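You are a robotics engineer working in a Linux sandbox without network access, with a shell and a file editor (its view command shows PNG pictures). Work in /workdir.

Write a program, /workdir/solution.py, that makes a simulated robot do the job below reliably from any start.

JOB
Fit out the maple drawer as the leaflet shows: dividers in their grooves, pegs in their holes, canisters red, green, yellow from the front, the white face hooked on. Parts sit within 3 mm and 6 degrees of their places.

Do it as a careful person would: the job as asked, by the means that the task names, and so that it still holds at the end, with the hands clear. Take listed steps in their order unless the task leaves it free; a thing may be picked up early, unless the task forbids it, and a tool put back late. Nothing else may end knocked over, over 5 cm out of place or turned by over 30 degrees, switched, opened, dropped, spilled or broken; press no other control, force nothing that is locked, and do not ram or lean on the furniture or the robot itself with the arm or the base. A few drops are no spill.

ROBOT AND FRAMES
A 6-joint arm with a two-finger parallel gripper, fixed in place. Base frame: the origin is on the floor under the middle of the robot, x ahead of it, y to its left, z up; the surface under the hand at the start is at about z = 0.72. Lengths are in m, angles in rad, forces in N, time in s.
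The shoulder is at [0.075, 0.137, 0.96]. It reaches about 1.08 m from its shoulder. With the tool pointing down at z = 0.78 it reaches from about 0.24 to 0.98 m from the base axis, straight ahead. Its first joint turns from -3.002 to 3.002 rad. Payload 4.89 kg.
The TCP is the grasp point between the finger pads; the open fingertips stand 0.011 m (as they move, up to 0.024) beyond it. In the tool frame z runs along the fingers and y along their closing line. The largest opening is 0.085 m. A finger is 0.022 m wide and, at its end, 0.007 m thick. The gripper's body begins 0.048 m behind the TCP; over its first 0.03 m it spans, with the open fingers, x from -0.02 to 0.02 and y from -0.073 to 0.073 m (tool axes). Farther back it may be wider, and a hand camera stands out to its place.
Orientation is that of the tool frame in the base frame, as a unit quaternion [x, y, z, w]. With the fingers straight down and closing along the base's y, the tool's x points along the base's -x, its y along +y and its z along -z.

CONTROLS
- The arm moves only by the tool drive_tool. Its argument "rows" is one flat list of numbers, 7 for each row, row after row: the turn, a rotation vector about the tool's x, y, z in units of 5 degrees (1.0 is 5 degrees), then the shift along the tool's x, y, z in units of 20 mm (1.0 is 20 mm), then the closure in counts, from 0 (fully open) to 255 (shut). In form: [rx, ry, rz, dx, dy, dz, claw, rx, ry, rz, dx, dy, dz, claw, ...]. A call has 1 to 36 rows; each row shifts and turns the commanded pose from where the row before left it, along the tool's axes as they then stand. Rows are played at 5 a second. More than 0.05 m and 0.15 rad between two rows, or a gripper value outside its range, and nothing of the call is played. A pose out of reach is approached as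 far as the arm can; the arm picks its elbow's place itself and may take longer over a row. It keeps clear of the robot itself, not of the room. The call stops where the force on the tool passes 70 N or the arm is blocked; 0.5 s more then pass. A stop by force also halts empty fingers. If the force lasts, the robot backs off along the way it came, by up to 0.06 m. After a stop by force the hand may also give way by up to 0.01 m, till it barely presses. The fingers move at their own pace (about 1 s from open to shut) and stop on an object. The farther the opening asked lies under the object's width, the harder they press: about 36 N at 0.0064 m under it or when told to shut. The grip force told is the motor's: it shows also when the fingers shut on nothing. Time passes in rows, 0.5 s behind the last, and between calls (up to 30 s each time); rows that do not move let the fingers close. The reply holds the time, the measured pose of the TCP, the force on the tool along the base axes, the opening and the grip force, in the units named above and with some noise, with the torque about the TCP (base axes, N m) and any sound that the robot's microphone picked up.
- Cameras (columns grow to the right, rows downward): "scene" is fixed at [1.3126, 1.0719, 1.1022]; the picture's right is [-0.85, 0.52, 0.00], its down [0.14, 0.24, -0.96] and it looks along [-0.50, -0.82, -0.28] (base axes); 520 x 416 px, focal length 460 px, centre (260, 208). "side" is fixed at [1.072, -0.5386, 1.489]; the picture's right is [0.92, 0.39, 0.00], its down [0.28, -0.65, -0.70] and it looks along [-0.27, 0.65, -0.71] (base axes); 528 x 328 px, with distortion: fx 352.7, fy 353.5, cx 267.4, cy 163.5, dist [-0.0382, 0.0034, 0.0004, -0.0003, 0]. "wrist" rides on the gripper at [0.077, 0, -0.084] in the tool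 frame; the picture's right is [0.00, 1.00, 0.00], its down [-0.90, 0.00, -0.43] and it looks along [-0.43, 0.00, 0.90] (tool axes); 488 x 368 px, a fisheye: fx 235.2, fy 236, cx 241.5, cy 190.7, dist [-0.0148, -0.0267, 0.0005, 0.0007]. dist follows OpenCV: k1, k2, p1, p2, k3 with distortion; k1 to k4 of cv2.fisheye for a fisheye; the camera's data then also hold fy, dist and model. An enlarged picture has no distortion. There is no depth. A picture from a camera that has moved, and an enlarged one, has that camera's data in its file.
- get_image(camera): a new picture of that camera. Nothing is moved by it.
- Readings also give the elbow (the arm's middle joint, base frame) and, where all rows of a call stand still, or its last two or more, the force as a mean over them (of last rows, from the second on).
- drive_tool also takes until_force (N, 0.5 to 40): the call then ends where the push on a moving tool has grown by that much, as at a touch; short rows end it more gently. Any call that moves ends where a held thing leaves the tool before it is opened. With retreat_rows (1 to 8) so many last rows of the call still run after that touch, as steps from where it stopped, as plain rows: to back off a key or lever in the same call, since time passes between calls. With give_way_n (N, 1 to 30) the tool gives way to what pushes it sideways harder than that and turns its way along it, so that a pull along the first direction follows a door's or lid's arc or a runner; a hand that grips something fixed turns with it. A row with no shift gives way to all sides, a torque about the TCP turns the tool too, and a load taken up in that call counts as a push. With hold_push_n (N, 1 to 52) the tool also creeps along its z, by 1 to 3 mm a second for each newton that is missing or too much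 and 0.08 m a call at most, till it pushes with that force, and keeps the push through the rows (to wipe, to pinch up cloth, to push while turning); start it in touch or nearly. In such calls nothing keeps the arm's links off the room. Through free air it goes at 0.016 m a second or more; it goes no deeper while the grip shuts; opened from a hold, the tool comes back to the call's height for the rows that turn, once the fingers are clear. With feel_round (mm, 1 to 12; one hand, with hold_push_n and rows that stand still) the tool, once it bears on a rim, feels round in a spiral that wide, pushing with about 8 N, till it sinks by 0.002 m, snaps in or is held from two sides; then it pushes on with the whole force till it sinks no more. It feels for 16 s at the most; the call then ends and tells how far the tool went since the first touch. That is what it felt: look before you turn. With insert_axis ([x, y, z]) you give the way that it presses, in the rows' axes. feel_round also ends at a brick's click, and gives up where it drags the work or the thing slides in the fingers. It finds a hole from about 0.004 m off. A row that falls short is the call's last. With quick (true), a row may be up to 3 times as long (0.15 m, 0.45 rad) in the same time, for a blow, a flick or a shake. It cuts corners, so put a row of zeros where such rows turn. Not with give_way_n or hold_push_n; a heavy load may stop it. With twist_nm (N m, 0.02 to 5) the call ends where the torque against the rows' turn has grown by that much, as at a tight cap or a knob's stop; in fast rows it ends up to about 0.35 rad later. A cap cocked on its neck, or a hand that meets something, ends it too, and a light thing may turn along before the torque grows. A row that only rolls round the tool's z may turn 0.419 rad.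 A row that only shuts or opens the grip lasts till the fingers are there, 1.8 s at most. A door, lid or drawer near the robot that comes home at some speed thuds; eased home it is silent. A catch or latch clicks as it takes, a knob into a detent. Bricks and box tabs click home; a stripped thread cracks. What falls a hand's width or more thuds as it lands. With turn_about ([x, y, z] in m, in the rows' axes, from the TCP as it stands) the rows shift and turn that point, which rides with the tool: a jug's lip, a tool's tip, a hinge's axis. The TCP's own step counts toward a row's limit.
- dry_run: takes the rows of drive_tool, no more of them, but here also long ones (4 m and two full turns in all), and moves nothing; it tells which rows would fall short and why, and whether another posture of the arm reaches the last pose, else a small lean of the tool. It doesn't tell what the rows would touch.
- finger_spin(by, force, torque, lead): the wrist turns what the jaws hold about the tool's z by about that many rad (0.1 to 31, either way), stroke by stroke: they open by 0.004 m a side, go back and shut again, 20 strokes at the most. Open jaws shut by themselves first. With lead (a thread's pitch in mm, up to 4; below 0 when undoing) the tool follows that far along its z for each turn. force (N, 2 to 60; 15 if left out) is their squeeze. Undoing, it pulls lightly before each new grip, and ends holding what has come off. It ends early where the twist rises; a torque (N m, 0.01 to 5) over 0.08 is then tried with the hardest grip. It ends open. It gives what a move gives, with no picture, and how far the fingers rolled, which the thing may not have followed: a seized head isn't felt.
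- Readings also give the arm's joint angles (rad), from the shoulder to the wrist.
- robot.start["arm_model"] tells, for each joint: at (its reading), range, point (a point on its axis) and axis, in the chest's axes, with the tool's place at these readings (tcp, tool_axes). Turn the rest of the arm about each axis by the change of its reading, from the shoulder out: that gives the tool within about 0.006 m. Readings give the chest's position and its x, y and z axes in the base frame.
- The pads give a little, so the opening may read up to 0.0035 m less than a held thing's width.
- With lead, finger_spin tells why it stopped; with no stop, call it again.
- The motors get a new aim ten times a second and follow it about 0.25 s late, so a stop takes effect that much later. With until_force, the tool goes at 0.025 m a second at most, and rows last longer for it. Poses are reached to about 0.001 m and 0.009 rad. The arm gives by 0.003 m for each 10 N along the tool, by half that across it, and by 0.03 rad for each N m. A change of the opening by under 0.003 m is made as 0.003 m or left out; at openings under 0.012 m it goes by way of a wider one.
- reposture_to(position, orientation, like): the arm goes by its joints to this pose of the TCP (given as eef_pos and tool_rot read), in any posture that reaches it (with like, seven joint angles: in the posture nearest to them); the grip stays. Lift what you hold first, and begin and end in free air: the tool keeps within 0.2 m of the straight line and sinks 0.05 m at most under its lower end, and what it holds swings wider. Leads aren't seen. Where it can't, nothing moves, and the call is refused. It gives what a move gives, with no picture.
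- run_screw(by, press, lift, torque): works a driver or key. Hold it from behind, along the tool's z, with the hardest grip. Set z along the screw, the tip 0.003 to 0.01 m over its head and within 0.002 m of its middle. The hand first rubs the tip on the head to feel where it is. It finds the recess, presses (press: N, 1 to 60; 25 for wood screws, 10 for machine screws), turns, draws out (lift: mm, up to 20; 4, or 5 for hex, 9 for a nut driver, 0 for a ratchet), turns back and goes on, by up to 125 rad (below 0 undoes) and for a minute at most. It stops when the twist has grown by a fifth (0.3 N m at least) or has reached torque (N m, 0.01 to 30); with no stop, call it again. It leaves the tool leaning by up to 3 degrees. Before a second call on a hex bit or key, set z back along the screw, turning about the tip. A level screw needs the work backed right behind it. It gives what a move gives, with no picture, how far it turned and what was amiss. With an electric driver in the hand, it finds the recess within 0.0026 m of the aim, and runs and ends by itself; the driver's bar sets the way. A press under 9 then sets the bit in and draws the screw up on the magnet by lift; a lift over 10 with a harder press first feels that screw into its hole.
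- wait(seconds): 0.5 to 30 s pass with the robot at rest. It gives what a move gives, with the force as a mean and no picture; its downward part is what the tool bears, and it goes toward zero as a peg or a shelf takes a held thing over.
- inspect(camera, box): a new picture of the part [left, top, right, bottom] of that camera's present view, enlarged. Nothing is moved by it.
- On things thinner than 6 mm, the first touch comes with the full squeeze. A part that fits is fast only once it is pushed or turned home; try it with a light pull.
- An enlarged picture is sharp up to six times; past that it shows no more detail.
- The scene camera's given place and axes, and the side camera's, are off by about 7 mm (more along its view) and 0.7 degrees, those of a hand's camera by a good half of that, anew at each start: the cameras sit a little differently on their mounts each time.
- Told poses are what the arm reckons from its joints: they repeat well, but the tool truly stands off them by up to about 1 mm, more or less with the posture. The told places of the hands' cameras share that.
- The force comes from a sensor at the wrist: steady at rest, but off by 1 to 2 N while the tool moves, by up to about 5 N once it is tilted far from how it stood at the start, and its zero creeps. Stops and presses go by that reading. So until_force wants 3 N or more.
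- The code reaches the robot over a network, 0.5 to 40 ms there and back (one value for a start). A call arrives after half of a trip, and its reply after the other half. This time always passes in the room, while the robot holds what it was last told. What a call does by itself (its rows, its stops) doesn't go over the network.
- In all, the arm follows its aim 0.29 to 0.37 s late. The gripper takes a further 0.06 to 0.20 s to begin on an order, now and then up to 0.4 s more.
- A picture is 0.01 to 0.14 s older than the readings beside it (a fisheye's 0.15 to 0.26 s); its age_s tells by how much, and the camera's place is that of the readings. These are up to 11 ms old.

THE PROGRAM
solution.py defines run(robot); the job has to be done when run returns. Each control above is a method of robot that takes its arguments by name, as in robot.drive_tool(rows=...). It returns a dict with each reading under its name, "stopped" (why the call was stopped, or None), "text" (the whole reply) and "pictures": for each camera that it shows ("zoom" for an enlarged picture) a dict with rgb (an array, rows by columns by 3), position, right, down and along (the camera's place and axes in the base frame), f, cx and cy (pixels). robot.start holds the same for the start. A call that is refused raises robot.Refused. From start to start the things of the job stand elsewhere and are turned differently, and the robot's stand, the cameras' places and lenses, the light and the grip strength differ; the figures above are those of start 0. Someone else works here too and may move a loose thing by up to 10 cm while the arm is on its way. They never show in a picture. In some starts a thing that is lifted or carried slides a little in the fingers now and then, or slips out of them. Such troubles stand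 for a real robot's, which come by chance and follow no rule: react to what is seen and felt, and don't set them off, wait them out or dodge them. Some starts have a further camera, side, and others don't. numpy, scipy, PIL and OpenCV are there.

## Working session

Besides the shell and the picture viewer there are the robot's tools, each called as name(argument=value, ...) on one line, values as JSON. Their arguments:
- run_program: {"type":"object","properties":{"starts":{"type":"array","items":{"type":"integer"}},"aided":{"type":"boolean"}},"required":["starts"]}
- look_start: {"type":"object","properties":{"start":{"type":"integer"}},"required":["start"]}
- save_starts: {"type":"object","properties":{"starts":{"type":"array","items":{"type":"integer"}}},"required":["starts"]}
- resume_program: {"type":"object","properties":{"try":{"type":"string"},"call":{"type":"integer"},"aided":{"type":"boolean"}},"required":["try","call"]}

Start 0 reads:
time: 0.0
eef_pos: [0.5564, 0.0795, 1.0282]
tool_rot: [0.001, 1.0, 0.0, 0.0]
contact_force: [0.0, 0.0, 0.0]
torque: [0.0, 0.0, 0.0]
gripper_width: 0.0853
grip_force: 0.1
joint angles: [-0.112, 0.023, 0.0, 1.845, 1.869, 1.571, -0.11]
elbow: [0.07, 0.006, 1.385]
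chest position: [0.0001, 0.0, 0.96]
chest axes: [[1.0, -0.0002, 0.0], [0.0002, 1.0, 0.0], [0.0, 0.0, 1.0]]
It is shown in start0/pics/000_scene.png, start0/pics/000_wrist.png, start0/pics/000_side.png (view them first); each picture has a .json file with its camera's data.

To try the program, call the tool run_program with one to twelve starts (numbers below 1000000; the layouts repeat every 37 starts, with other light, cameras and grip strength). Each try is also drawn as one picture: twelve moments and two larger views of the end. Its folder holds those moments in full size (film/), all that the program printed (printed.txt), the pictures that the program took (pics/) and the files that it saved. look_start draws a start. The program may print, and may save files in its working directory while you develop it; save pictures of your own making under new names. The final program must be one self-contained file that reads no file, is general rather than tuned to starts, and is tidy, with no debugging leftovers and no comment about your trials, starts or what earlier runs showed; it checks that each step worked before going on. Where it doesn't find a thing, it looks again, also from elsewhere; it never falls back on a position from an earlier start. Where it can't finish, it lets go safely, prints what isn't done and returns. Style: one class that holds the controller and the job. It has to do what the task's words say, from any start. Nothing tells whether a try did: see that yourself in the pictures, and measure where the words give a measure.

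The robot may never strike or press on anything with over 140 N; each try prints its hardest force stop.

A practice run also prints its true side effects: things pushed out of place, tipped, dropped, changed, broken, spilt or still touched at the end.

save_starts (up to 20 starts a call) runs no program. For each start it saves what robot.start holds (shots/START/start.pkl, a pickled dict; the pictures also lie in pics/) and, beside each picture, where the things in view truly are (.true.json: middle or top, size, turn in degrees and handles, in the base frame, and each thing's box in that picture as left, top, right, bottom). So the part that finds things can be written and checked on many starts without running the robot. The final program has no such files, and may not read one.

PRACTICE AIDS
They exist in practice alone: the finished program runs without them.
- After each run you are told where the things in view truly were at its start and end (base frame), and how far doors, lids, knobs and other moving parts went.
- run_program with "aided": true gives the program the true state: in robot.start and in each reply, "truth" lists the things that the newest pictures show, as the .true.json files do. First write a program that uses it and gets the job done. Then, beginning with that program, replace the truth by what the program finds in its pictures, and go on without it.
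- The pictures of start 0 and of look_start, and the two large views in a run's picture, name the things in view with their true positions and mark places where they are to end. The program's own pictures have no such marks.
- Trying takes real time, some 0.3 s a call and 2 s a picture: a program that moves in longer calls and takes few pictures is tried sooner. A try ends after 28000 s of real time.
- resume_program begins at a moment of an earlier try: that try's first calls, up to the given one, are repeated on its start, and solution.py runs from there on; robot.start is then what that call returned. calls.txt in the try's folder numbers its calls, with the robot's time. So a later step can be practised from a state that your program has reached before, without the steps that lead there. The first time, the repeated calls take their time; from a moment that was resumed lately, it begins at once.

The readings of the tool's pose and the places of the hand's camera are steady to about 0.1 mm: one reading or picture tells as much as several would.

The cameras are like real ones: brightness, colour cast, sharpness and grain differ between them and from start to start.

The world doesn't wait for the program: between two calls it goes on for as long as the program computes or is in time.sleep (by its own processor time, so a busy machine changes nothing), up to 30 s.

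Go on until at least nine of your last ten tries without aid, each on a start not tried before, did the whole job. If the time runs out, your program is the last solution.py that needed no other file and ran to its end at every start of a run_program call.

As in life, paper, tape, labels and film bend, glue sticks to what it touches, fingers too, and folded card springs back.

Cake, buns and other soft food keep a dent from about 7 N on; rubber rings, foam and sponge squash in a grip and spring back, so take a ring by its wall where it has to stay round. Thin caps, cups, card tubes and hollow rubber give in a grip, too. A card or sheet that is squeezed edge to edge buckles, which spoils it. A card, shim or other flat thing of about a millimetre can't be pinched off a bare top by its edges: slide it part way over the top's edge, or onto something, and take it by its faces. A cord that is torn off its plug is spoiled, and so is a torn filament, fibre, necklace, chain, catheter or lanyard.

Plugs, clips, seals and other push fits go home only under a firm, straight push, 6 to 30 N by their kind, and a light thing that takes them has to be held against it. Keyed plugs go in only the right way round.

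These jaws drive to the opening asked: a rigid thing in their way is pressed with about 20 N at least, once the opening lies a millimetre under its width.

```bash
cd /workdir; ls -laR . | head -50; cat start0/pics/*.json; nproc; free -g; python3 -V
```

```text
.:
total 16
drwxr-xr-x  4 agent agent 4096 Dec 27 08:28 .
drwxr-xr-x 22 root  root  4096 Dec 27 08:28 ..
drwxr-xr-x  2 agent agent 4096 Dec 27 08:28 pics
drwxr-xr-x  3 agent agent 4096 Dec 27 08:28 start0

./pics:
total 8
drwxr-xr-x 2 agent agent 4096 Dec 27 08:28 .
drwxr-xr-x 4 agent agent 4096 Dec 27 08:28 ..

./start0:
total 12
drwxr-xr-x 3 agent agent 4096 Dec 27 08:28 .
drwxr-xr-x 4 agent agent 4096 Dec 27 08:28 ..
drwxr-xr-x 2 agent agent 4096 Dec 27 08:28 pics

./start0/pics:
total 948
drwxr-xr-x 2 agent agent   4096 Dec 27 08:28 .
drwxr-xr-x 3 agent agent   4096 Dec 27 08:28 ..
-rw-r--r-- 1 agent agent    197 Jan  1  1970 000_scene.json
-rw-r--r-- 1 agent agent 335043 Jan  1  1970 000_scene.png
-rw-r--r-- 1 agent agent    275 Jan  1  1970 000_side.json
-rw-r--r-- 1 agent agent 313622 Jan  1  1970 000_side.png
-rw-r--r-- 1 agent agent    267 Jan  1  1970 000_wrist.json
-rw-r--r-- 1 agent agent 298802 Jan  1  1970 000_wrist.png
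{"position": [1.3126, 1.0719, 1.1022], "right": [-0.8529, 0.522, 0.0], "down": [0.1449, 0.2367, -0.9607], "along": [-0.5015, -0.8194, -0.2775], "f": 459.9, "cx": 260.0, "cy": 208.0, "age_s": 0.033}{"position": [1.072, -0.5386, 1.489], "right": [0.9217, 0.3879, 0.0], "down": [0.2753, -0.6541, -0.7046], "along": [-0.2733, 0.6494, -0.7096], "f": 352.7, "cx": 267.4, "cy": 163.5, "fy": 353.5, "dist": [-0.0382, 0.0034, 0.0004, -0.0003, 0], "model": "radial", "age_s": 0.045}{"position": [0.4803, 0.0793, 1.112], "right": [0.002, 1.0, -0.0], "down": [0.902, -0.0018, 0.4318], "along": [0.4318, -0.0009, -0.902], "f": 235.2, "cx": 241.5, "cy": 190.7, "fy": 236.0, "dist": [-0.0148, -0.0267, 0.0005, 0.0007], "model": "fisheye", "age_s": 0.165}2
               total        used        free      shared  buff/cache   available
Mem:               3           0           3           0           0           3
Swap:              0           0           0
Python 3.13.15
```

View /workdir/start0/pics/000_scene.png

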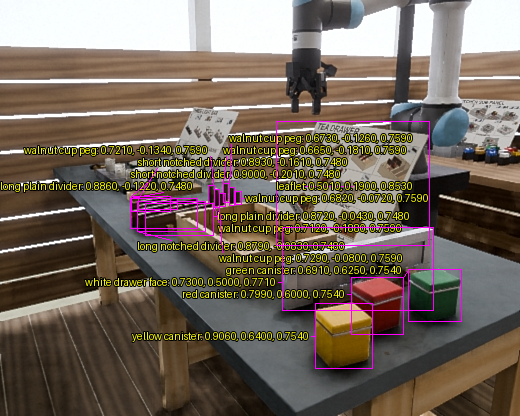

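View /workdir/start0/pics/000_wrist.png

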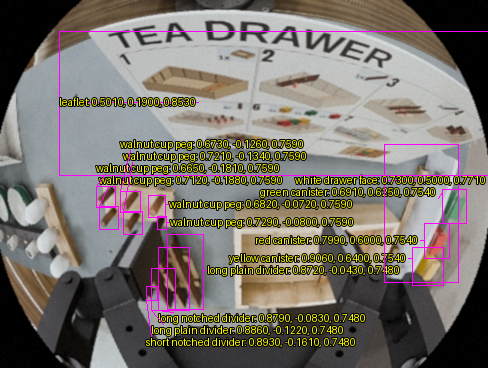

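View /workdir/start0/pics/000_side.png

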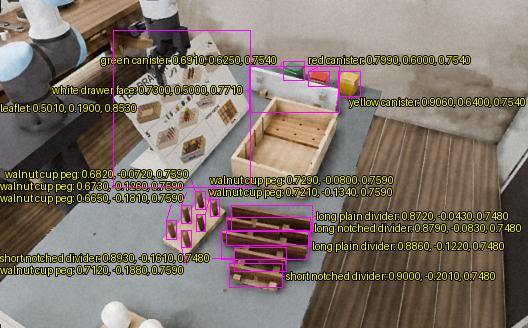

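save_starts(starts=[0,1,2,3,4,5,6,7,8,9,10,11,12,13,14,15,16,17,18,19])

```text
shots/0: start.pkl, pics/000_scene.true.json, pics/000_wrist.true.json, pics/000_side.true.json
shots/1: start.pkl, pics/000_scene.true.json, pics/000_wrist.true.json, pics/000_side.true.json
shots/2: start.pkl, pics/000_scene.true.json, pics/000_wrist.true.json, pics/000_side.true.json
shots/3: start.pkl, pics/000_scene.true.json, pics/000_wrist.true.json, pics/000_side.true.json
shots/4: start.pkl, pics/000_scene.true.json, pics/000_wrist.true.json, pics/000_side.true.json
shots/5: start.pkl, pics/000_scene.true.json, pics/000_wrist.true.json, pics/000_side.true.json
shots/6: start.pkl, pics/000_scene.true.json, pics/000_wrist.true.json, pics/000_side.true.json
shots/7: start.pkl, pics/000_scene.true.json, pics/000_wrist.true.json, pics/000_side.true.json
shots/8: start.pkl, pics/000_scene.true.json, pics/000_wrist.true.json, pics/000_side.true.json
shots/9: start.pkl, pics/000_scene.true.json, pics/000_wrist.true.json, pics/000_side.true.json
shots/10: start.pkl, pics/000_scene.true.json, pics/000_wrist.true.json, pics/000_side.true.json
shots/11: start.pkl, pics/000_scene.true.json, pics/000_wrist.true.json, pics/000_side.true.json
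shots/12: start.pkl, pics/000_scene.true.json, pics/000_wrist.true.json, pics/000_side.true.json
shots/13: start.pkl, pics/000_scene.true.json, pics/000_wrist.true.json, pics/000_side.true.json
shots/14: start.pkl, pics/000_scene.true.json, pics/000_wrist.true.json, pics/000_side.true.json
shots/15: start.pkl, pics/000_scene.true.json, pics/000_wrist.true.json, pics/000_side.true.json
shots/16: start.pkl, pics/000_scene.true.json, pics/000_wrist.true.json, pics/000_side.true.json
shots/17: start.pkl, pics/000_scene.true.json, pics/000_wrist.true.json, pics/000_side.true.json
shots/18: start.pkl, pics/000_scene.true.json, pics/000_wrist.true.json, pics/000_side.true.json
shots/19: start.pkl, pics/000_scene.true.json, pics/000_wrist.true.json, pics/000_side.true.json
```

look_start(start=1)

```text
time: 0.0
eef_pos: [0.5474, 0.1195, 1.0223]
tool_rot: [0.0, 1.0, 0.0, 0.0]
contact_force: [0.0, 0.0, 0.0]
torque: [0.0, 0.0, 0.0]
gripper_width: 0.0852
grip_force: 0.1
joint angles: [-0.03, 0.024, 0.0, 1.859, 1.883, 1.571, -0.03]
elbow: [0.0709, 0.007, 1.3848]
chest position: [-0.0002, -0.0001, 0.9598]
chest axes: [[1.0, -0.0002, 0.0], [0.0002, 1.0, 0.0], [0.0, 0.0, 1.0]]
pictures: runs/002_start1/pics/000_scene.png, runs/002_start1/pics/000_wrist.png, runs/002_start1/pics/000_side.png
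```

```bash
cd /workdir; ls shots/0 shots/0/pics; cat shots/0/pics/000_side.true.json; echo; python3 -c "
import pickle
s=pickle.load(open('shots/0/start.pkl','rb'))
for k,v in s.items():
    if k=='pictures':
        for c,p in v.items(): print(c,{a:(b if a!='rgb' else b.shape) for a,b in p.items()})
    else: print(k,repr(v))
"; pip list 2>/dev/null
```

```text
shots/0:
pics
start.pkl

shots/0/pics:
000_scene.json
000_scene.png
000_scene.true.json
000_side.json
000_side.png
000_side.true.json
000_wrist.json
000_wrist.png
000_wrist.true.json
{"time_s": 0.0, "things": [{"name": "long notched divider", "centre": [0.879, -0.083, 0.748], "size": [0.008, 0.207, 0.045], "yaw": 100.0, "tilt": 0, "foot_top_z": [0.726, 0.771], "box": [226, 217, 310, 245]}, {"name": "long plain divider", "centre": [0.872, -0.043, 0.748], "size": [0.008, 0.207, 0.045], "yaw": 100.0, "tilt": 0, "foot_top_z": [0.726, 0.771], "box": [231, 205, 312, 231]}, {"name": "long plain divider", "centre": [0.886, -0.122, 0.748], "size": [0.008, 0.207, 0.045], "yaw": 100.0, "tilt": 0, "foot_top_z": [0.726, 0.771], "box": [221, 230, 308, 259]}, {"name": "short notched divider", "centre": [0.9, -0.201, 0.748], "size": [0.008, 0.122, 0.045], "yaw": 100.0, "tilt": 0, "foot_top_z": [0.726, 0.771], "box": [229, 263, 282, 287]}, {"name": "short notched divider", "centre": [0.893, -0.161, 0.748], "size": [0.008, 0.122, 0.045], "yaw": 100.0, "tilt": 0, "foot_top_z": [0.726, 0.771], "box": [234, 247, 286, 271]}, {"name": "walnut cup peg", "centre": [0.712, -0.188, 0.759], "size": [0.016, 0.016, 0.066], "yaw": 81.0, "tilt": 0, "foot_top_z": [0.725, 0.792], "box": [181, 230, 191, 247]}, {"name": "walnut cup peg", "centre": [0.665, -0.181, 0.759], "size": [0.016, 0.016, 0.066], "yaw": 81.0, "tilt": 0, "foot_top_z": [0.725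, 0.792], "box": [166, 220, 176, 239]}, {"name": "walnut cup peg", "centre": [0.721, -0.134, 0.759], "size": [0.016, 0.016, 0.066], "yaw": 81.0, "tilt": 0, "foot_top_z": [0.725, 0.792], "box": [196, 214, 205, 231]}, {"name": "walnut cup peg", "centre": [0.673, -0.126, 0.759], "size": [0.016, 0.016, 0.066], "yaw": 81.0, "tilt": 0, "foot_top_z": [0.725, 0.792], "box": [181, 205, 191, 223]}, {"name": "walnut cup peg", "centre": [0.729, -0.08, 0.759], "size": [0.016, 0.016, 0.066], "yaw": 81.0, "tilt": 0, "foot_top_z": [0.725, 0.792], "box": [210, 199, 219, 216]}, {"name": "walnut cup peg", "centre": [0.682, -0.072, 0.759], "size": [0.016, 0.016, 0.066], "yaw": 81.0, "tilt": 0, "foot_top_z": [0.725, 0.792], "box": [195, 191, 205, 209]}, {"name": "red canister", "centre": [0.799, 0.6, 0.754], "size": [0.052, 0.064, 0.068], "yaw": 86.0, "tilt": 0, "foot_top_z": [0.72, 0.788], "box": [308, 71, 329, 86]}, {"name": "green canister", "centre": [0.691, 0.625, 0.754], "size": [0.052, 0.064, 0.068], "yaw": 79.0, "tilt": 0, "foot_top_z": [0.72, 0.788], "box": [283, 61, 304, 80]}, {"name": "yellow canister", "centre": [0.906, 0.64, 0.754], "size": [0.052, 0.064, 0.068], "yaw": 80.0, "tilt": 0, "foot_top_z": [0.72, 0.788], "box": [338, 71, 360, 96]}, {"name": "white drawer face", "centre": [0.73, 0.5, 0.771], "size": [0.34, 0.06, 0.09], "yaw": 177.0, "tilt": 0, "foot_top_z": [0.726, 0.816], "box": [249, 66, 339, 112]}, {"name": "leaflet", "centre": [0.501, 0.19, 0.853], "size": [0.42, 0.193, 0.265], "yaw": 87.0, "tilt": 0, "foot_top_z": [0.72, 0.985], "box": [113, 30, 250, 187]}]}
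stopped None
text 'time: 0.0\neef_pos: [0.5564, 0.0795, 1.0282]\ntool_rot: [0.001, 1.0, 0.0, 0.0]\ncontact_force: [0.0, 0.0, 0.0]\ntorque: [0.0, 0.0, 0.0]\ngripper_width: 0.0853\ngrip_force: 0.1\njoint angles: [-0.112, 0.023, 0.0, 1.845, 1.869, 1.571, -0.11]\nelbow: [0.07, 0.006, 1.385]\nchest position: [0.0001, 0.0, 0.96]\nchest axes: [[1.0, -0.0002, 0.0], [0.0002, 1.0, 0.0], [0.0, 0.0, 1.0]]'
time 0.0
eef_pos [0.5564, 0.0795, 1.0282]
tool_rot [0.001, 1.0, 0.0, 0.0]
contact_force [0.0, 0.0, 0.0]
torque [0.0, 0.0, 0.0]
gripper_width 0.0853
grip_force 0.1
joint angles [-0.112, 0.023, 0.0, 1.845, 1.869, 1.571, -0.11]
elbow [0.07, 0.006, 1.385]
chest position [0.0001, 0.0, 0.96]
chest axes [[1.0, -0.0002, 0.0], [0.0002, 1.0, 0.0], [0.0, 0.0, 1.0]]
scene {'position': array([1.3126, 1.0719, 1.1022]), 'right': array([-0.8529,  0.522 ,  0.    ]), 'down': array([ 0.1449,  0.2367, -0.9607]), 'along': array([-0.5015, -0.8194, -0.2775]), 'f': 459.9, 'cx': 260.0, 'cy': 208.0, 'age_s': 0.033, 'rgb': (416, 520, 3)}
wrist {'position': array([0.4803, 0.0793, 1.112 ]), 'right': array([ 0.002,  1.   , -0.   ]), 'down': array([ 0.902 , -0.0018,  0.4318]), 'along': array([ 4.318e-01, -9.000e-04, -9.020e-01]), 'f': 235.2, 'cx': 241.5, 'cy': 190.7, 'fy': 236.0, 'dist': array([-0.0148, -0.0267,  0.0005,  0.0007]), 'model': 'fisheye', 'age_s': 0.165, 'rgb': (368, 488, 3)}
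side {'position': array([ 1.072 , -0.5386,  1.489 ]), 'right': array([0.9217, 0.3879, 0.    ]), 'down': array([ 0.2753, -0.6541, -0.7046]), 'along': array([-0.2733,  0.6494, -0.7096]), 'f': 352.7, 'cx': 267.4, 'cy': 163.5, 'fy': 353.5, 'dist': array([-0.0382,  0.0034,  0.0004, -0.0003,  0.    ]), 'model': 'radial', 'age_s': 0.045, 'rgb': (328, 528, 3)}
arm_model {'at': [-0.11118, 0.02269, 0.0, 1.84551, 1.86907, 1.57045, -0.10961], 'range': [[-2.96706, 2.96706], [-1.65806, 1.95477], [0.0, 0.0], [0.03491, 2.86234], [-1.15192, 4.76475], [-2.96706, 2.96706], [-3.05433, 3.05433]], 'point': [[0.06, 0.0, 0.0], [0.0753, 0.1371, 0.0], [0.0753, 0.1371, 0.0], [0.0704, 0.0059, 0.4249], [0.4429, -0.0357, 0.31], [0.4569, 0.0905, 0.31], [0.5564, 0.0794, 0.2101]], 'axis': [[0.0, 0.0, 1.0], [0.111, 0.9938, 0.0], [0.0, 0.0, 0.0], [0.111, 0.9938, 0.0], [-0.111, -0.9938, 0.0], [-0.9938, 0.111, -0.0007], [0.0008, 0.0002, -1.0]], 'slides': [False, False, False, False, False, False, False], 'tcp': [0.5565, 0.0795, 0.068], 'tool_axes': [[-1.0, 0.0015, -0.0008], [0.0015, 1.0, 0.0002], [0.0008, 0.0002, -1.0]]}
```

save_starts(starts=[20,21,22,23,24,25,26,27,28,29,30,31,32,33,34,35,36])

```text
shots/20: start.pkl, pics/000_scene.true.json, pics/000_wrist.true.json, pics/000_side.true.json
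shots/21: start.pkl, pics/000_scene.true.json, pics/000_wrist.true.json, pics/000_side.true.json
shots/22: start.pkl, pics/000_scene.true.json, pics/000_wrist.true.json, pics/000_side.true.json
shots/23: start.pkl, pics/000_scene.true.json, pics/000_wrist.true.json, pics/000_side.true.json
shots/24: start.pkl, pics/000_scene.true.json, pics/000_wrist.true.json, pics/000_side.true.json
shots/25: start.pkl, pics/000_scene.true.json, pics/000_wrist.true.json, pics/000_side.true.json
shots/26: start.pkl, pics/000_scene.true.json, pics/000_wrist.true.json, pics/000_side.true.json
shots/27: start.pkl, pics/000_scene.true.json, pics/000_wrist.true.json, pics/000_side.true.json
shots/28: start.pkl, pics/000_scene.true.json, pics/000_wrist.true.json, pics/000_side.true.json
shots/29: start.pkl, pics/000_scene.true.json, pics/000_wrist.true.json, pics/000_side.true.json
shots/30: start.pkl, pics/000_scene.true.json, pics/000_wrist.true.json, pics/000_side.true.json
shots/31: start.pkl, pics/000_scene.true.json, pics/000_wrist.true.json, pics/000_side.true.json
shots/32: start.pkl, pics/000_scene.true.json, pics/000_wrist.true.json, pics/000_side.true.json
shots/33: start.pkl, pics/000_scene.true.json, pics/000_wrist.true.json, pics/000_side.true.json
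shots/34: start.pkl, pics/000_scene.true.json, pics/000_wrist.true.json, pics/000_side.true.json
shots/35: start.pkl, pics/000_scene.true.json, pics/000_wrist.true.json, pics/000_side.true.json
shots/36: start.pkl, pics/000_scene.true.json, pics/000_wrist.true.json, pics/000_side.true.json
```

```bash
cd /workdir; mkdir -p view; python3 -c "
import cv2,numpy as np,scipy
print(cv2.__version__,np.__version__,scipy.__version__)
for c in ['scene','wrist','side']:
    im=cv2.imread(f'shots/0/pics/000_{c}.png'); cv2.imwrite(f'view/s0_{c}.png',cv2.resize(im,None,fx=2.5,fy=2.5,interpolation=cv2.INTER_CUBIC))
ims=[cv2.imread(f'shots/{i}/pics/000_side.png') for i in range(12)]
ims=[cv2.resize(i,(528,328)) for i in ims]
cv2.imwrite('view/sides.png',np.vstack([np.hstack(ims[i*3:i*3+3]) for i in range(4)]))
ims=[cv2.imread(f'shots/{i}/pics/000_wrist.png') for i in range(12)]
print([i.shape for i in ims])
ims=[cv2.resize(i,(488,368)) for i in ims]
cv2.imwrite('view/wrists.png',np.vstack([np.hstack(ims[i*3:i*3+3]) for i in range(4)]))
"
```

```text
4.12.0 2.3.5 1.16.1
[(368, 488, 3), (368, 488, 3), (368, 488, 3), (368, 488, 3), (368, 488, 3), (368, 488, 3), (368, 488, 3), (368, 488, 3), (368, 488, 3), (368, 488, 3), (368, 488, 3), (368, 488, 3)]
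```

View /workdir/view/s0_scene.png

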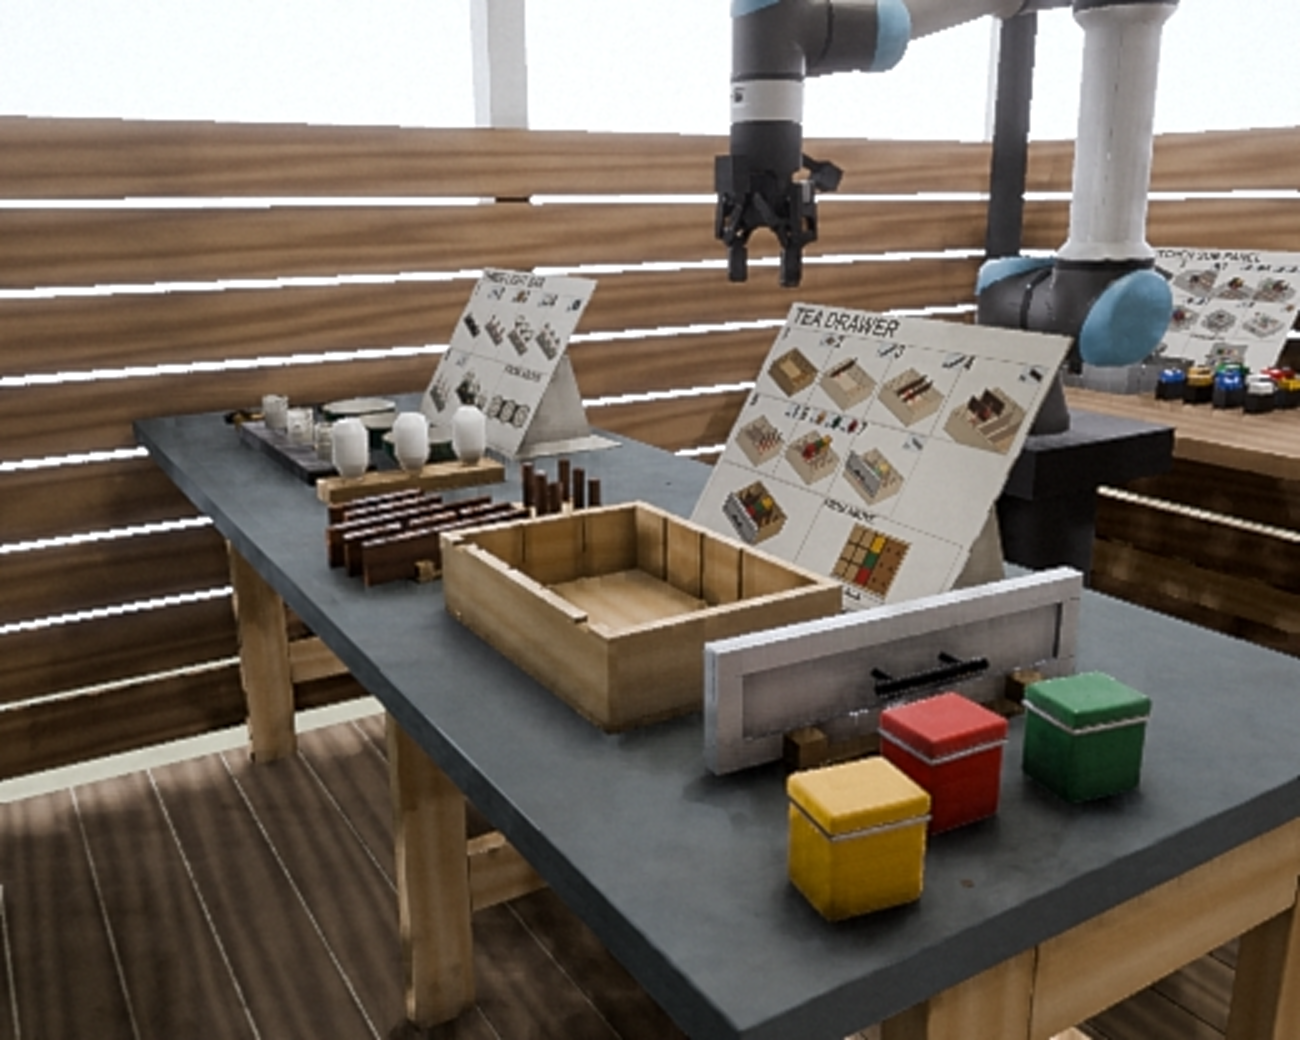

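View /workdir/view/s0_wrist.png

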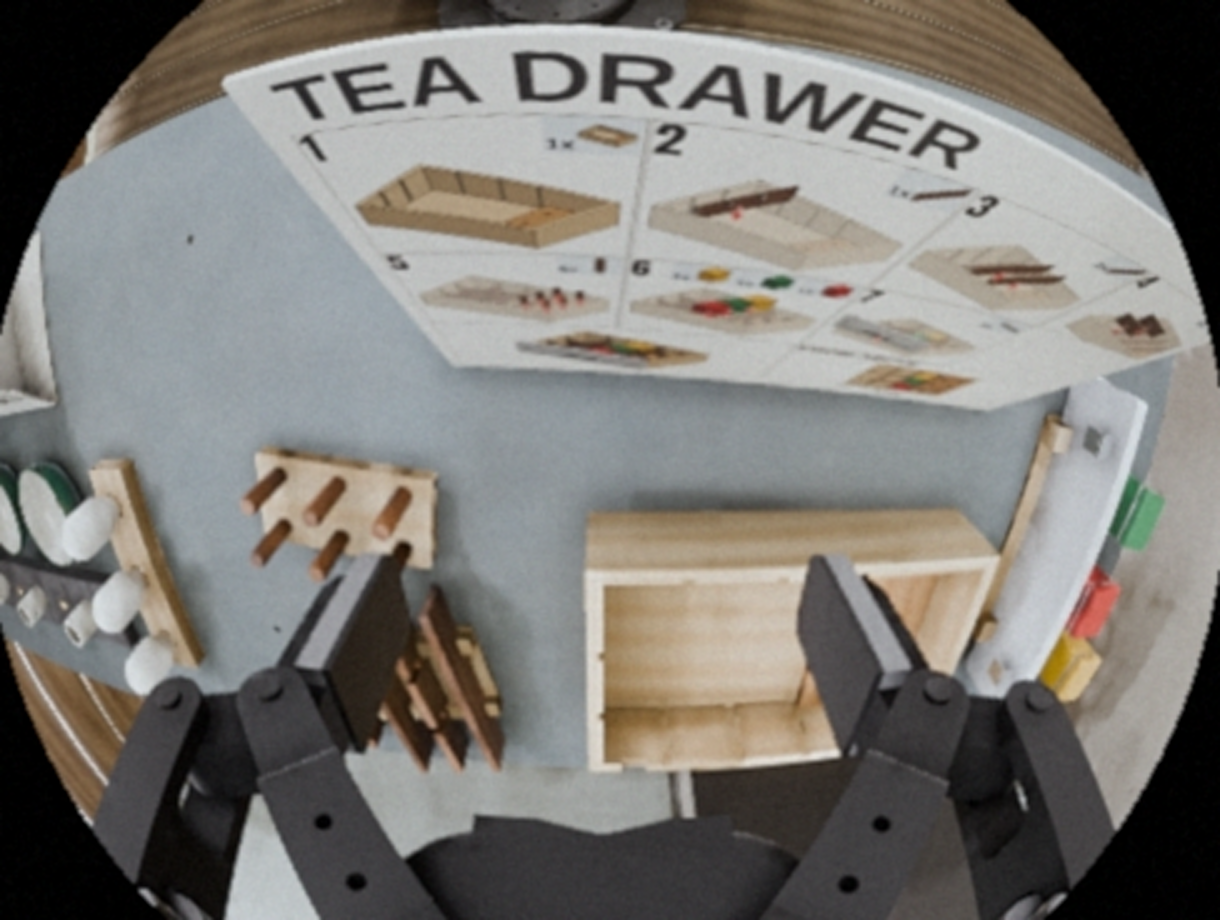

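View /workdir/view/s0_side.png

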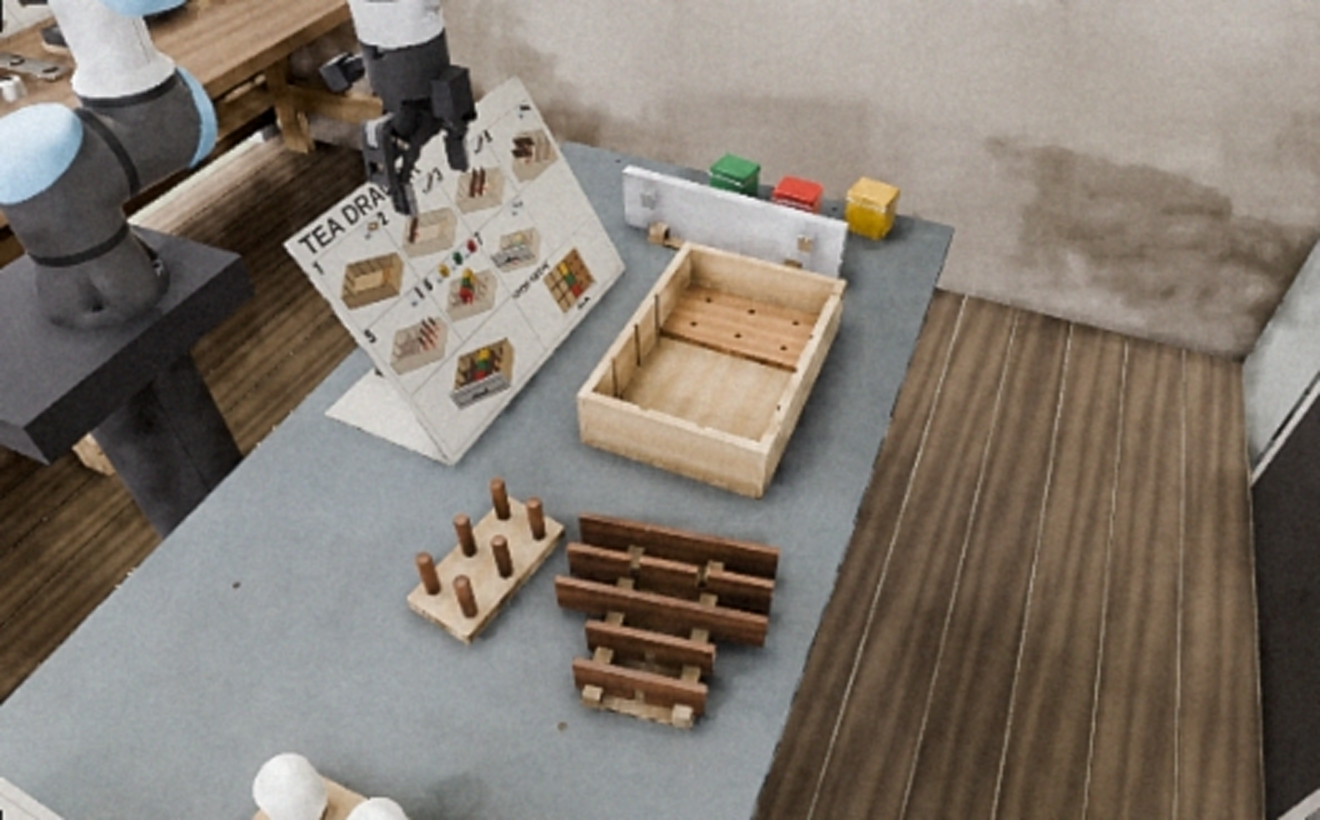

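View /workdir/view/sides.png

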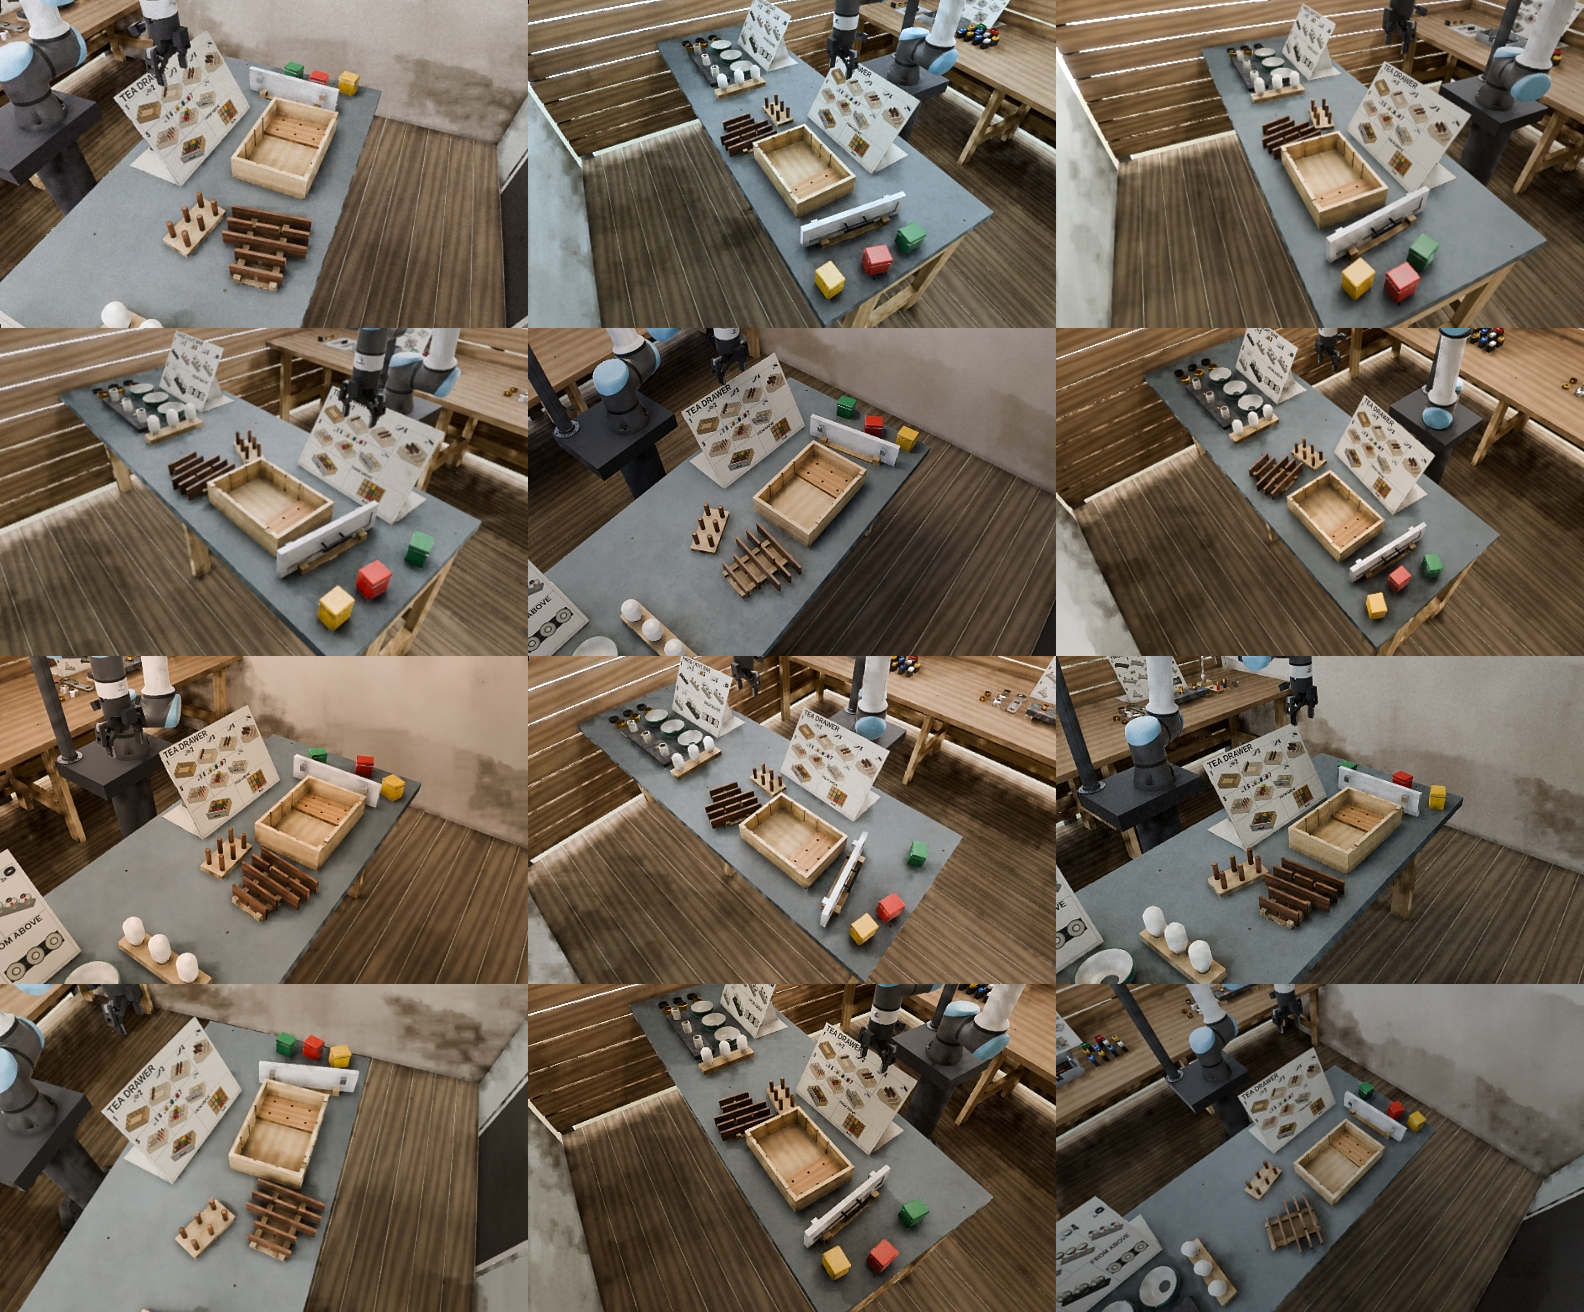

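```bash
cd /workdir; cat > tab.py <<'E'
import json,pickle,glob
for s in range(37):
    T={}
    for c in ['side','scene','wrist']:
        try: th=json.load(open(f'shots/{s}/pics/000_{c}.true.json'))['things']
        except: continue
        for t in th: T[(t['name'],tuple(t['centre']))]=t
    st=pickle.load(open(f'shots/{s}/start.pkl','rb'))
    names=set(k[0] for k in T)
    def f(n): return ' '.join('%.3f,%.3f,%3d'%(t['centre'][0],t['centre'][1],t['yaw']) for k,t in T.items() if k[0]==n)
    pegs=[t for k,t in T.items() if 'peg' in k[0]]
    import numpy as np
    pc=np.mean([t['centre'] for t in pegs],0)
    print(s,'eef',st['eef_pos'],'LN',f('long notched divider'),'peg %.3f,%.3f,%d'%(pc[0],pc[1],pegs[0]['yaw']),len(pegs),'face',f('white drawer face'),'R',f('red canister'),'G',f('green canister'),'Y',f('yellow canister'),'leaf',f('leaflet'), [t['foot_top_z'] for k,t in T.items() if k[0]=='leaflet'], len(names), list(st['pictures']))
E
python3 tab.py
```

```text
0 eef [0.5564, 0.0795, 1.0282] LN 0.879,-0.083,100 peg 0.697,-0.130,81 6 face 0.730,0.500,177 R 0.799,0.600, 86 G 0.691,0.625, 79 Y 0.906,0.640, 80 leaf 0.501,0.190, 87 [[0.72, 0.985]] 9 ['scene', 'wrist', 'side']
1 eef [0.5474, 0.1195, 1.0223] LN 0.855,-0.022, 91 peg 0.672,-0.129,89 6 face 0.750,0.513,171 R 0.769,0.640, 71 G 0.639,0.636, 85 Y 0.915,0.622,  3 leaf 0.458,0.150, 92 [[0.72, 0.985]] 9 ['scene', 'wrist', 'side']
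2 eef [0.5549, -0.0777, 1.0814] LN 0.906,-0.167,101 peg 0.733,-0.284,77 6 face 0.831,0.328,-173 R 0.874,0.489, 94 G 0.777,0.444,111 Y 0.964,0.437,104 leaf 0.566,0.035, 92 [[0.72, 0.985]] 9 ['scene', 'wrist', 'side']
3 eef [0.6039, 0.179, 0.9908] LN 0.930,-0.176, 96 peg 0.697,-0.225,70 6 face 0.848,0.315,173 R 0.867,0.468, 79 G 0.690,0.490,107 Y 0.997,0.457,-92 leaf 0.523,0.167, 87 [[0.72, 0.985]] 9 ['scene', 'wrist', 'side']
4 eef [0.3916, 0.2408, 1.0166] LN 0.807,-0.090, 79 peg 0.596,-0.127,117 6 face 0.750,0.457,-170 R 0.767,0.571,123 G 0.626,0.599,101 Y 0.898,0.594, 94 leaf 0.431,0.240, 86 [[0.72, 0.985]] 9 ['scene', 'wrist', 'side']
5 eef [0.4115, -0.397, 1.0368] LN 0.818,-0.219,106 peg 0.640,-0.249,96 6 face 0.728,0.343,174 R 0.768,0.434, 88 G 0.637,0.474,150 Y 0.897,0.454,151 leaf  [] 9 ['scene', 'wrist', 'side']
6 eef [0.4171, -0.2716, 1.058] LN 0.863,-0.187, 82 peg 0.679,-0.192,92 6 face 0.780,0.309,179 R 0.821,0.475,113 G 0.642,0.423,-41 Y 0.963,0.402, 68 leaf 0.476,0.045, 88 [[0.72, 0.985]] 9 ['scene', 'wrist', 'side']
7 eef [0.4459, -0.361, 1.0465] LN 0.764,-0.145, 69 peg 0.552,-0.165,86 6 face 0.722,0.377,-167 R 0.713,0.539, 71 G 0.474,0.507,-66 Y 0.825,0.514, 76 leaf  [] 9 ['scene', 'wrist', 'side']
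8 eef [0.4689, 0.3746, 1.0153] LN 0.820,-0.059, 96 peg 0.635,-0.134,74 6 face 0.732,0.476,179 R 0.764,0.604, 78 G 0.541,0.554, 90 Y 0.920,0.581,-154 leaf 0.464,0.182, 90 [[0.72, 0.985]] 9 ['scene', 'wrist', 'side']
9 eef [0.3425, 0.264, 1.0344] LN 0.906,-0.011, 86 peg 0.713,-0.136,68 6 face 0.832,0.476,-168 R 0.812,0.639, 72 G 0.708,0.622, 78 Y 0.917,0.625,-57 leaf 0.495,0.181, 82 [[0.72, 0.985]] 9 ['scene', 'wrist', 'side']
10 eef [0.5584, 0.0514, 1.001] LN 0.939,-0.170, 83 peg 0.753,-0.205,79 6 face 0.841,0.331,-173 R 0.856,0.496, 96 G 0.688,0.450, 83 Y 0.975,0.441,175 leaf 0.564,-0.020, 95 [[0.72, 0.985]] 9 ['scene', 'wrist', 'side']
11 eef [0.3795, 0.2714, 1.083] LN 0.943,-0.215, 66 peg 0.694,-0.208,102 6 face 0.823,0.366,-178 R 0.876,0.476,-119 G 0.686,0.479, 82 Y 0.987,0.490, 76 leaf 0.519,0.120, 91 [[0.72, 0.985]] 9 ['scene', 'wrist', 'side']
12 eef [0.3569, -0.3471, 1.0842] LN 0.805,-0.179, 84 peg 0.623,-0.265,99 6 face 0.765,0.361,174 R 0.754,0.471,-86 G 0.583,0.471, 69 Y 0.853,0.491,146 leaf  [] 8 ['scene', 'wrist', 'side']
13 eef [0.5818, 0.1105, 1.0563] LN 0.890,-0.020, 94 peg 0.706,-0.100,97 6 face 0.783,0.492,179 R 0.818,0.591, 46 G 0.667,0.603, 64 Y 0.912,0.581, 82 leaf 0.509,0.204, 98 [[0.72, 0.985]] 9 ['scene', 'wrist', 'side']
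14 eef [0.424, -0.078, 1.0052] LN 0.867,-0.164, 99 peg 0.637,-0.212,72 6 face 0.822,0.414,-173 R 0.809,0.543, 68 G 0.683,0.529,104 Y 0.944,0.528, 61 leaf 0.502,0.111, 89 [[0.72, 0.985]] 9 ['scene', 'wrist', 'side']
15 eef [0.4787, -0.1545, 1.0451] LN 0.837,-0.137,111 peg 0.650,-0.148,82 7 face 0.734,0.440,176 R 0.761,0.597, 84 G 0.596,0.568, 87 Y 0.929,0.586, 92 leaf  [] 9 ['scene', 'wrist', 'side']
16 eef [0.4842, 0.3639, 0.994] LN 0.875,-0.071,107 peg 0.675,-0.169,68 6 face 0.769,0.483,-180 R 0.812,0.569, 76 G 0.628,0.585,106 Y 0.941,0.588, 85 leaf 0.506,0.181, 99 [[0.72, 0.985]] 9 ['scene', 'wrist', 'side']
17 eef [0.3837, -0.2306, 0.9991] LN 0.779,-0.039, 98 peg 0.570,-0.107,79 7 face 0.674,0.447,-178 R 0.728,0.597, 54 G 0.492,0.615,-47 Y 0.847,0.542,105 leaf  [] 9 ['scene', 'wrist', 'side']
18 eef [0.5423, 0.1409, 1.0364] LN 0.790,-0.215,101 peg 0.563,-0.245,86 6 face 0.732,0.325,174 R 0.723,0.454,137 G 0.614,0.485,-146 Y 0.836,0.493,136 leaf 0.374,0.037, 91 [[0.72, 0.985]] 9 ['scene', 'wrist', 'side']
19 eef [0.3984, -0.2081, 0.9841] LN 0.917,-0.171, 82 peg 0.717,-0.205,86 6 face 0.777,0.345,178 R 0.862,0.459,102 G 0.700,0.495, 82 Y 0.989,0.477,-69 leaf 0.545,0.032, 93 [[0.72, 0.985]] 9 ['scene', 'wrist', 'side']
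20 eef [0.4741, -0.4019, 1.042] LN 0.893,-0.133, 87 peg 0.698,-0.095,109 6 face 0.820,0.411,-174 R 0.815,0.565, 90 G 0.689,0.557, 40 Y 0.913,0.568,109 leaf  [] 9 ['scene', 'wrist', 'side']
21 eef [0.4481, 0.3599, 1.0704] LN 0.811,-0.144, 84 peg 0.636,-0.219,83 6 face 0.723,0.387,179 R 0.759,0.493, 58 G 0.601,0.499,-80 Y 0.926,0.469, 87 leaf 0.458,0.102, 86 [[0.72, 0.985]] 9 ['scene', 'wrist', 'side']
22 eef [0.3428, -0.2854, 0.9916] LN 0.906,-0.103, 85 peg 0.662,-0.117,95 6 face 0.733,0.460,178 R 0.799,0.575, 89 G 0.630,0.555, 56 Y 0.891,0.556, 75 leaf  [] 9 ['scene', 'wrist', 'side']
23 eef [0.5093, 0.302, 1.0776] LN 0.881,-0.199, 91 peg 0.706,-0.228,94 6 face 0.776,0.342,-168 R 0.804,0.486,130 G 0.704,0.492, 98 Y 0.911,0.473, 69 leaf 0.502,0.018, 97 [[0.72, 0.985]] 9 ['scene', 'wrist', 'side']
24 eef [0.43, 0.3692, 1.0169] LN 0.896,-0.170, 83 peg 0.655,-0.233,87 6 face 0.797,0.322,175 R 0.820,0.420, 92 G 0.649,0.477, 54 Y 0.936,0.429,124 leaf 0.473,0.065, 87 [[0.72, 0.985]] 9 ['scene', 'wrist', 'side']
25 eef [0.6103, 0.0147, 1.0696] LN 0.819,-0.186, 91 peg 0.570,-0.206,66 6 face 0.735,0.390,-180 R 0.769,0.487, 80 G 0.577,0.493,-10 Y 0.910,0.501, 72 leaf 0.425,0.213, 87 [[0.72, 0.985]] 9 ['scene', 'wrist', 'side']
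26 eef [0.5579, 0.0549, 1.0749] LN 0.774,-0.123,103 peg 0.590,-0.173,93 6 face 0.735,0.351,175 R 0.721,0.475, -6 G 0.507,0.460,-180 Y 0.860,0.462,-151 leaf 0.417,0.076, 94 [[0.72, 0.985]] 9 ['scene', 'wrist', 'side']
27 eef [0.4667, -0.1595, 0.9914] LN 0.805,-0.006, 86 peg 0.631,-0.055,95 7 face 0.746,0.525,-175 R 0.752,0.684, 92 G 0.595,0.634, 67 Y 0.849,0.646,104 leaf  [] 9 ['scene', 'wrist', 'side']
28 eef [0.3766, -0.3386, 0.9834] LN 0.858,-0.133, 89 peg 0.662,-0.188,64 6 face 0.747,0.479,180 R 0.751,0.571, 83 G 0.541,0.569,-83 Y 0.866,0.576, 70 leaf  [] 9 ['scene', 'wrist', 'side']
29 eef [0.408, -0.214, 1.0854] LN 0.892,-0.114,120 peg 0.684,-0.177,76 6 face 0.783,0.407,178 R 0.774,0.496, 85 G 0.662,0.516,-135 Y 0.888,0.550, 86 leaf 0.476,0.120, 93 [[0.72, 0.985]] 9 ['scene', 'wrist', 'side']
30 eef [0.4518, -0.1665, 1.0113] LN 0.843,-0.039, 72 peg 0.558,-0.002,97 7 face 0.734,0.475,-168 R 0.757,0.637,120 G 0.596,0.595,107 Y 0.856,0.590,-112 leaf  [] 9 ['scene', 'wrist', 'side']
31 eef [0.3941, 0.2739, 1.0268] LN 0.758,-0.029, 99 peg 0.571,0.008,98 6 face 0.712,0.539,-172 R 0.704,0.665, 77 G 0.575,0.654,-24 Y 0.825,0.652,145 leaf 0.365,0.292, 90 [[0.72, 0.985]] 9 ['scene', 'wrist', 'side']
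32 eef [0.5055, 0.2419, 0.9786] LN 0.823,-0.048, 82 peg 0.651,-0.127,91 6 face 0.746,0.474,168 R 0.768,0.598, -1 G 0.640,0.609,-131 Y 0.861,0.628,130 leaf 0.465,0.144, 84 [[0.72, 0.985]] 9 ['scene', 'wrist', 'side']
33 eef [0.5425, 0.3158, 1.0616] LN 0.761,-0.112, 90 peg 0.521,-0.098,95 6 face 0.708,0.406,-175 R 0.721,0.529,152 G 0.589,0.569, 67 Y 0.853,0.550, 77 leaf 0.392,0.229, 98 [[0.72, 0.985]] 9 ['scene', 'wrist', 'side']
34 eef [0.6099, 0.0439, 1.0618] LN 0.933,-0.151, 88 peg 0.646,-0.167,65 6 face 0.862,0.347,-179 R 0.865,0.521,105 G 0.777,0.454,-12 Y 0.996,0.494, 74 leaf 0.545,0.153, 94 [[0.72, 0.985]] 9 ['scene', 'wrist', 'side']
35 eef [0.5587, -0.0442, 1.079] LN 0.798,-0.201, 79 peg 0.597,-0.233,85 6 face 0.678,0.340,174 R 0.717,0.446,103 G 0.551,0.454,-85 Y 0.857,0.458, 95 leaf 0.421,0.033, 87 [[0.72, 0.985]] 9 ['scene', 'wrist', 'side']
36 eef [0.4409, 0.2256, 1.0463] LN 0.894,-0.064, 65 peg 0.641,-0.056,83 6 face 0.815,0.483,175 R 0.812,0.622, 94 G 0.702,0.606,112 Y 0.917,0.615, 68 leaf 0.471,0.218, 91 [[0.72, 0.985]] 9 ['scene', 'wrist', 'side']
```

```bash
cd /workdir; cat > solution.py <<'E'
import numpy as np
def run(robot):
    print([m for m in dir(robot) if not m.startswith('_')])
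    print(robot.start.get('truth'))
    for cam, box in [('scene',[270,115,440,255]),('scene',[305,125,370,180]),('scene',[360,135,430,190]),('scene',[285,155,355,210]),('scene',[320,165,400,250]),('scene',[275,180,340,240]),
                     ('side',[110,28,255,190]),('side',[225,90,345,205]),('side',[215,195,320,295]),('side',[155,185,235,262]),('side',[243,55,365,120]),('scene',[275,215,440,320]),('scene',[170,195,345,300])]:
        r = robot.inspect(camera=cam, box=box)
        p = r['pictures']
        print(cam, box, r['time'] if 'time' in r else None, {k:{a:(b if a!='rgb' else b.shape) for a,b in v.items()} for k,v in p.items()})
    print(r['text'])
E
```

```text
(no output)
```

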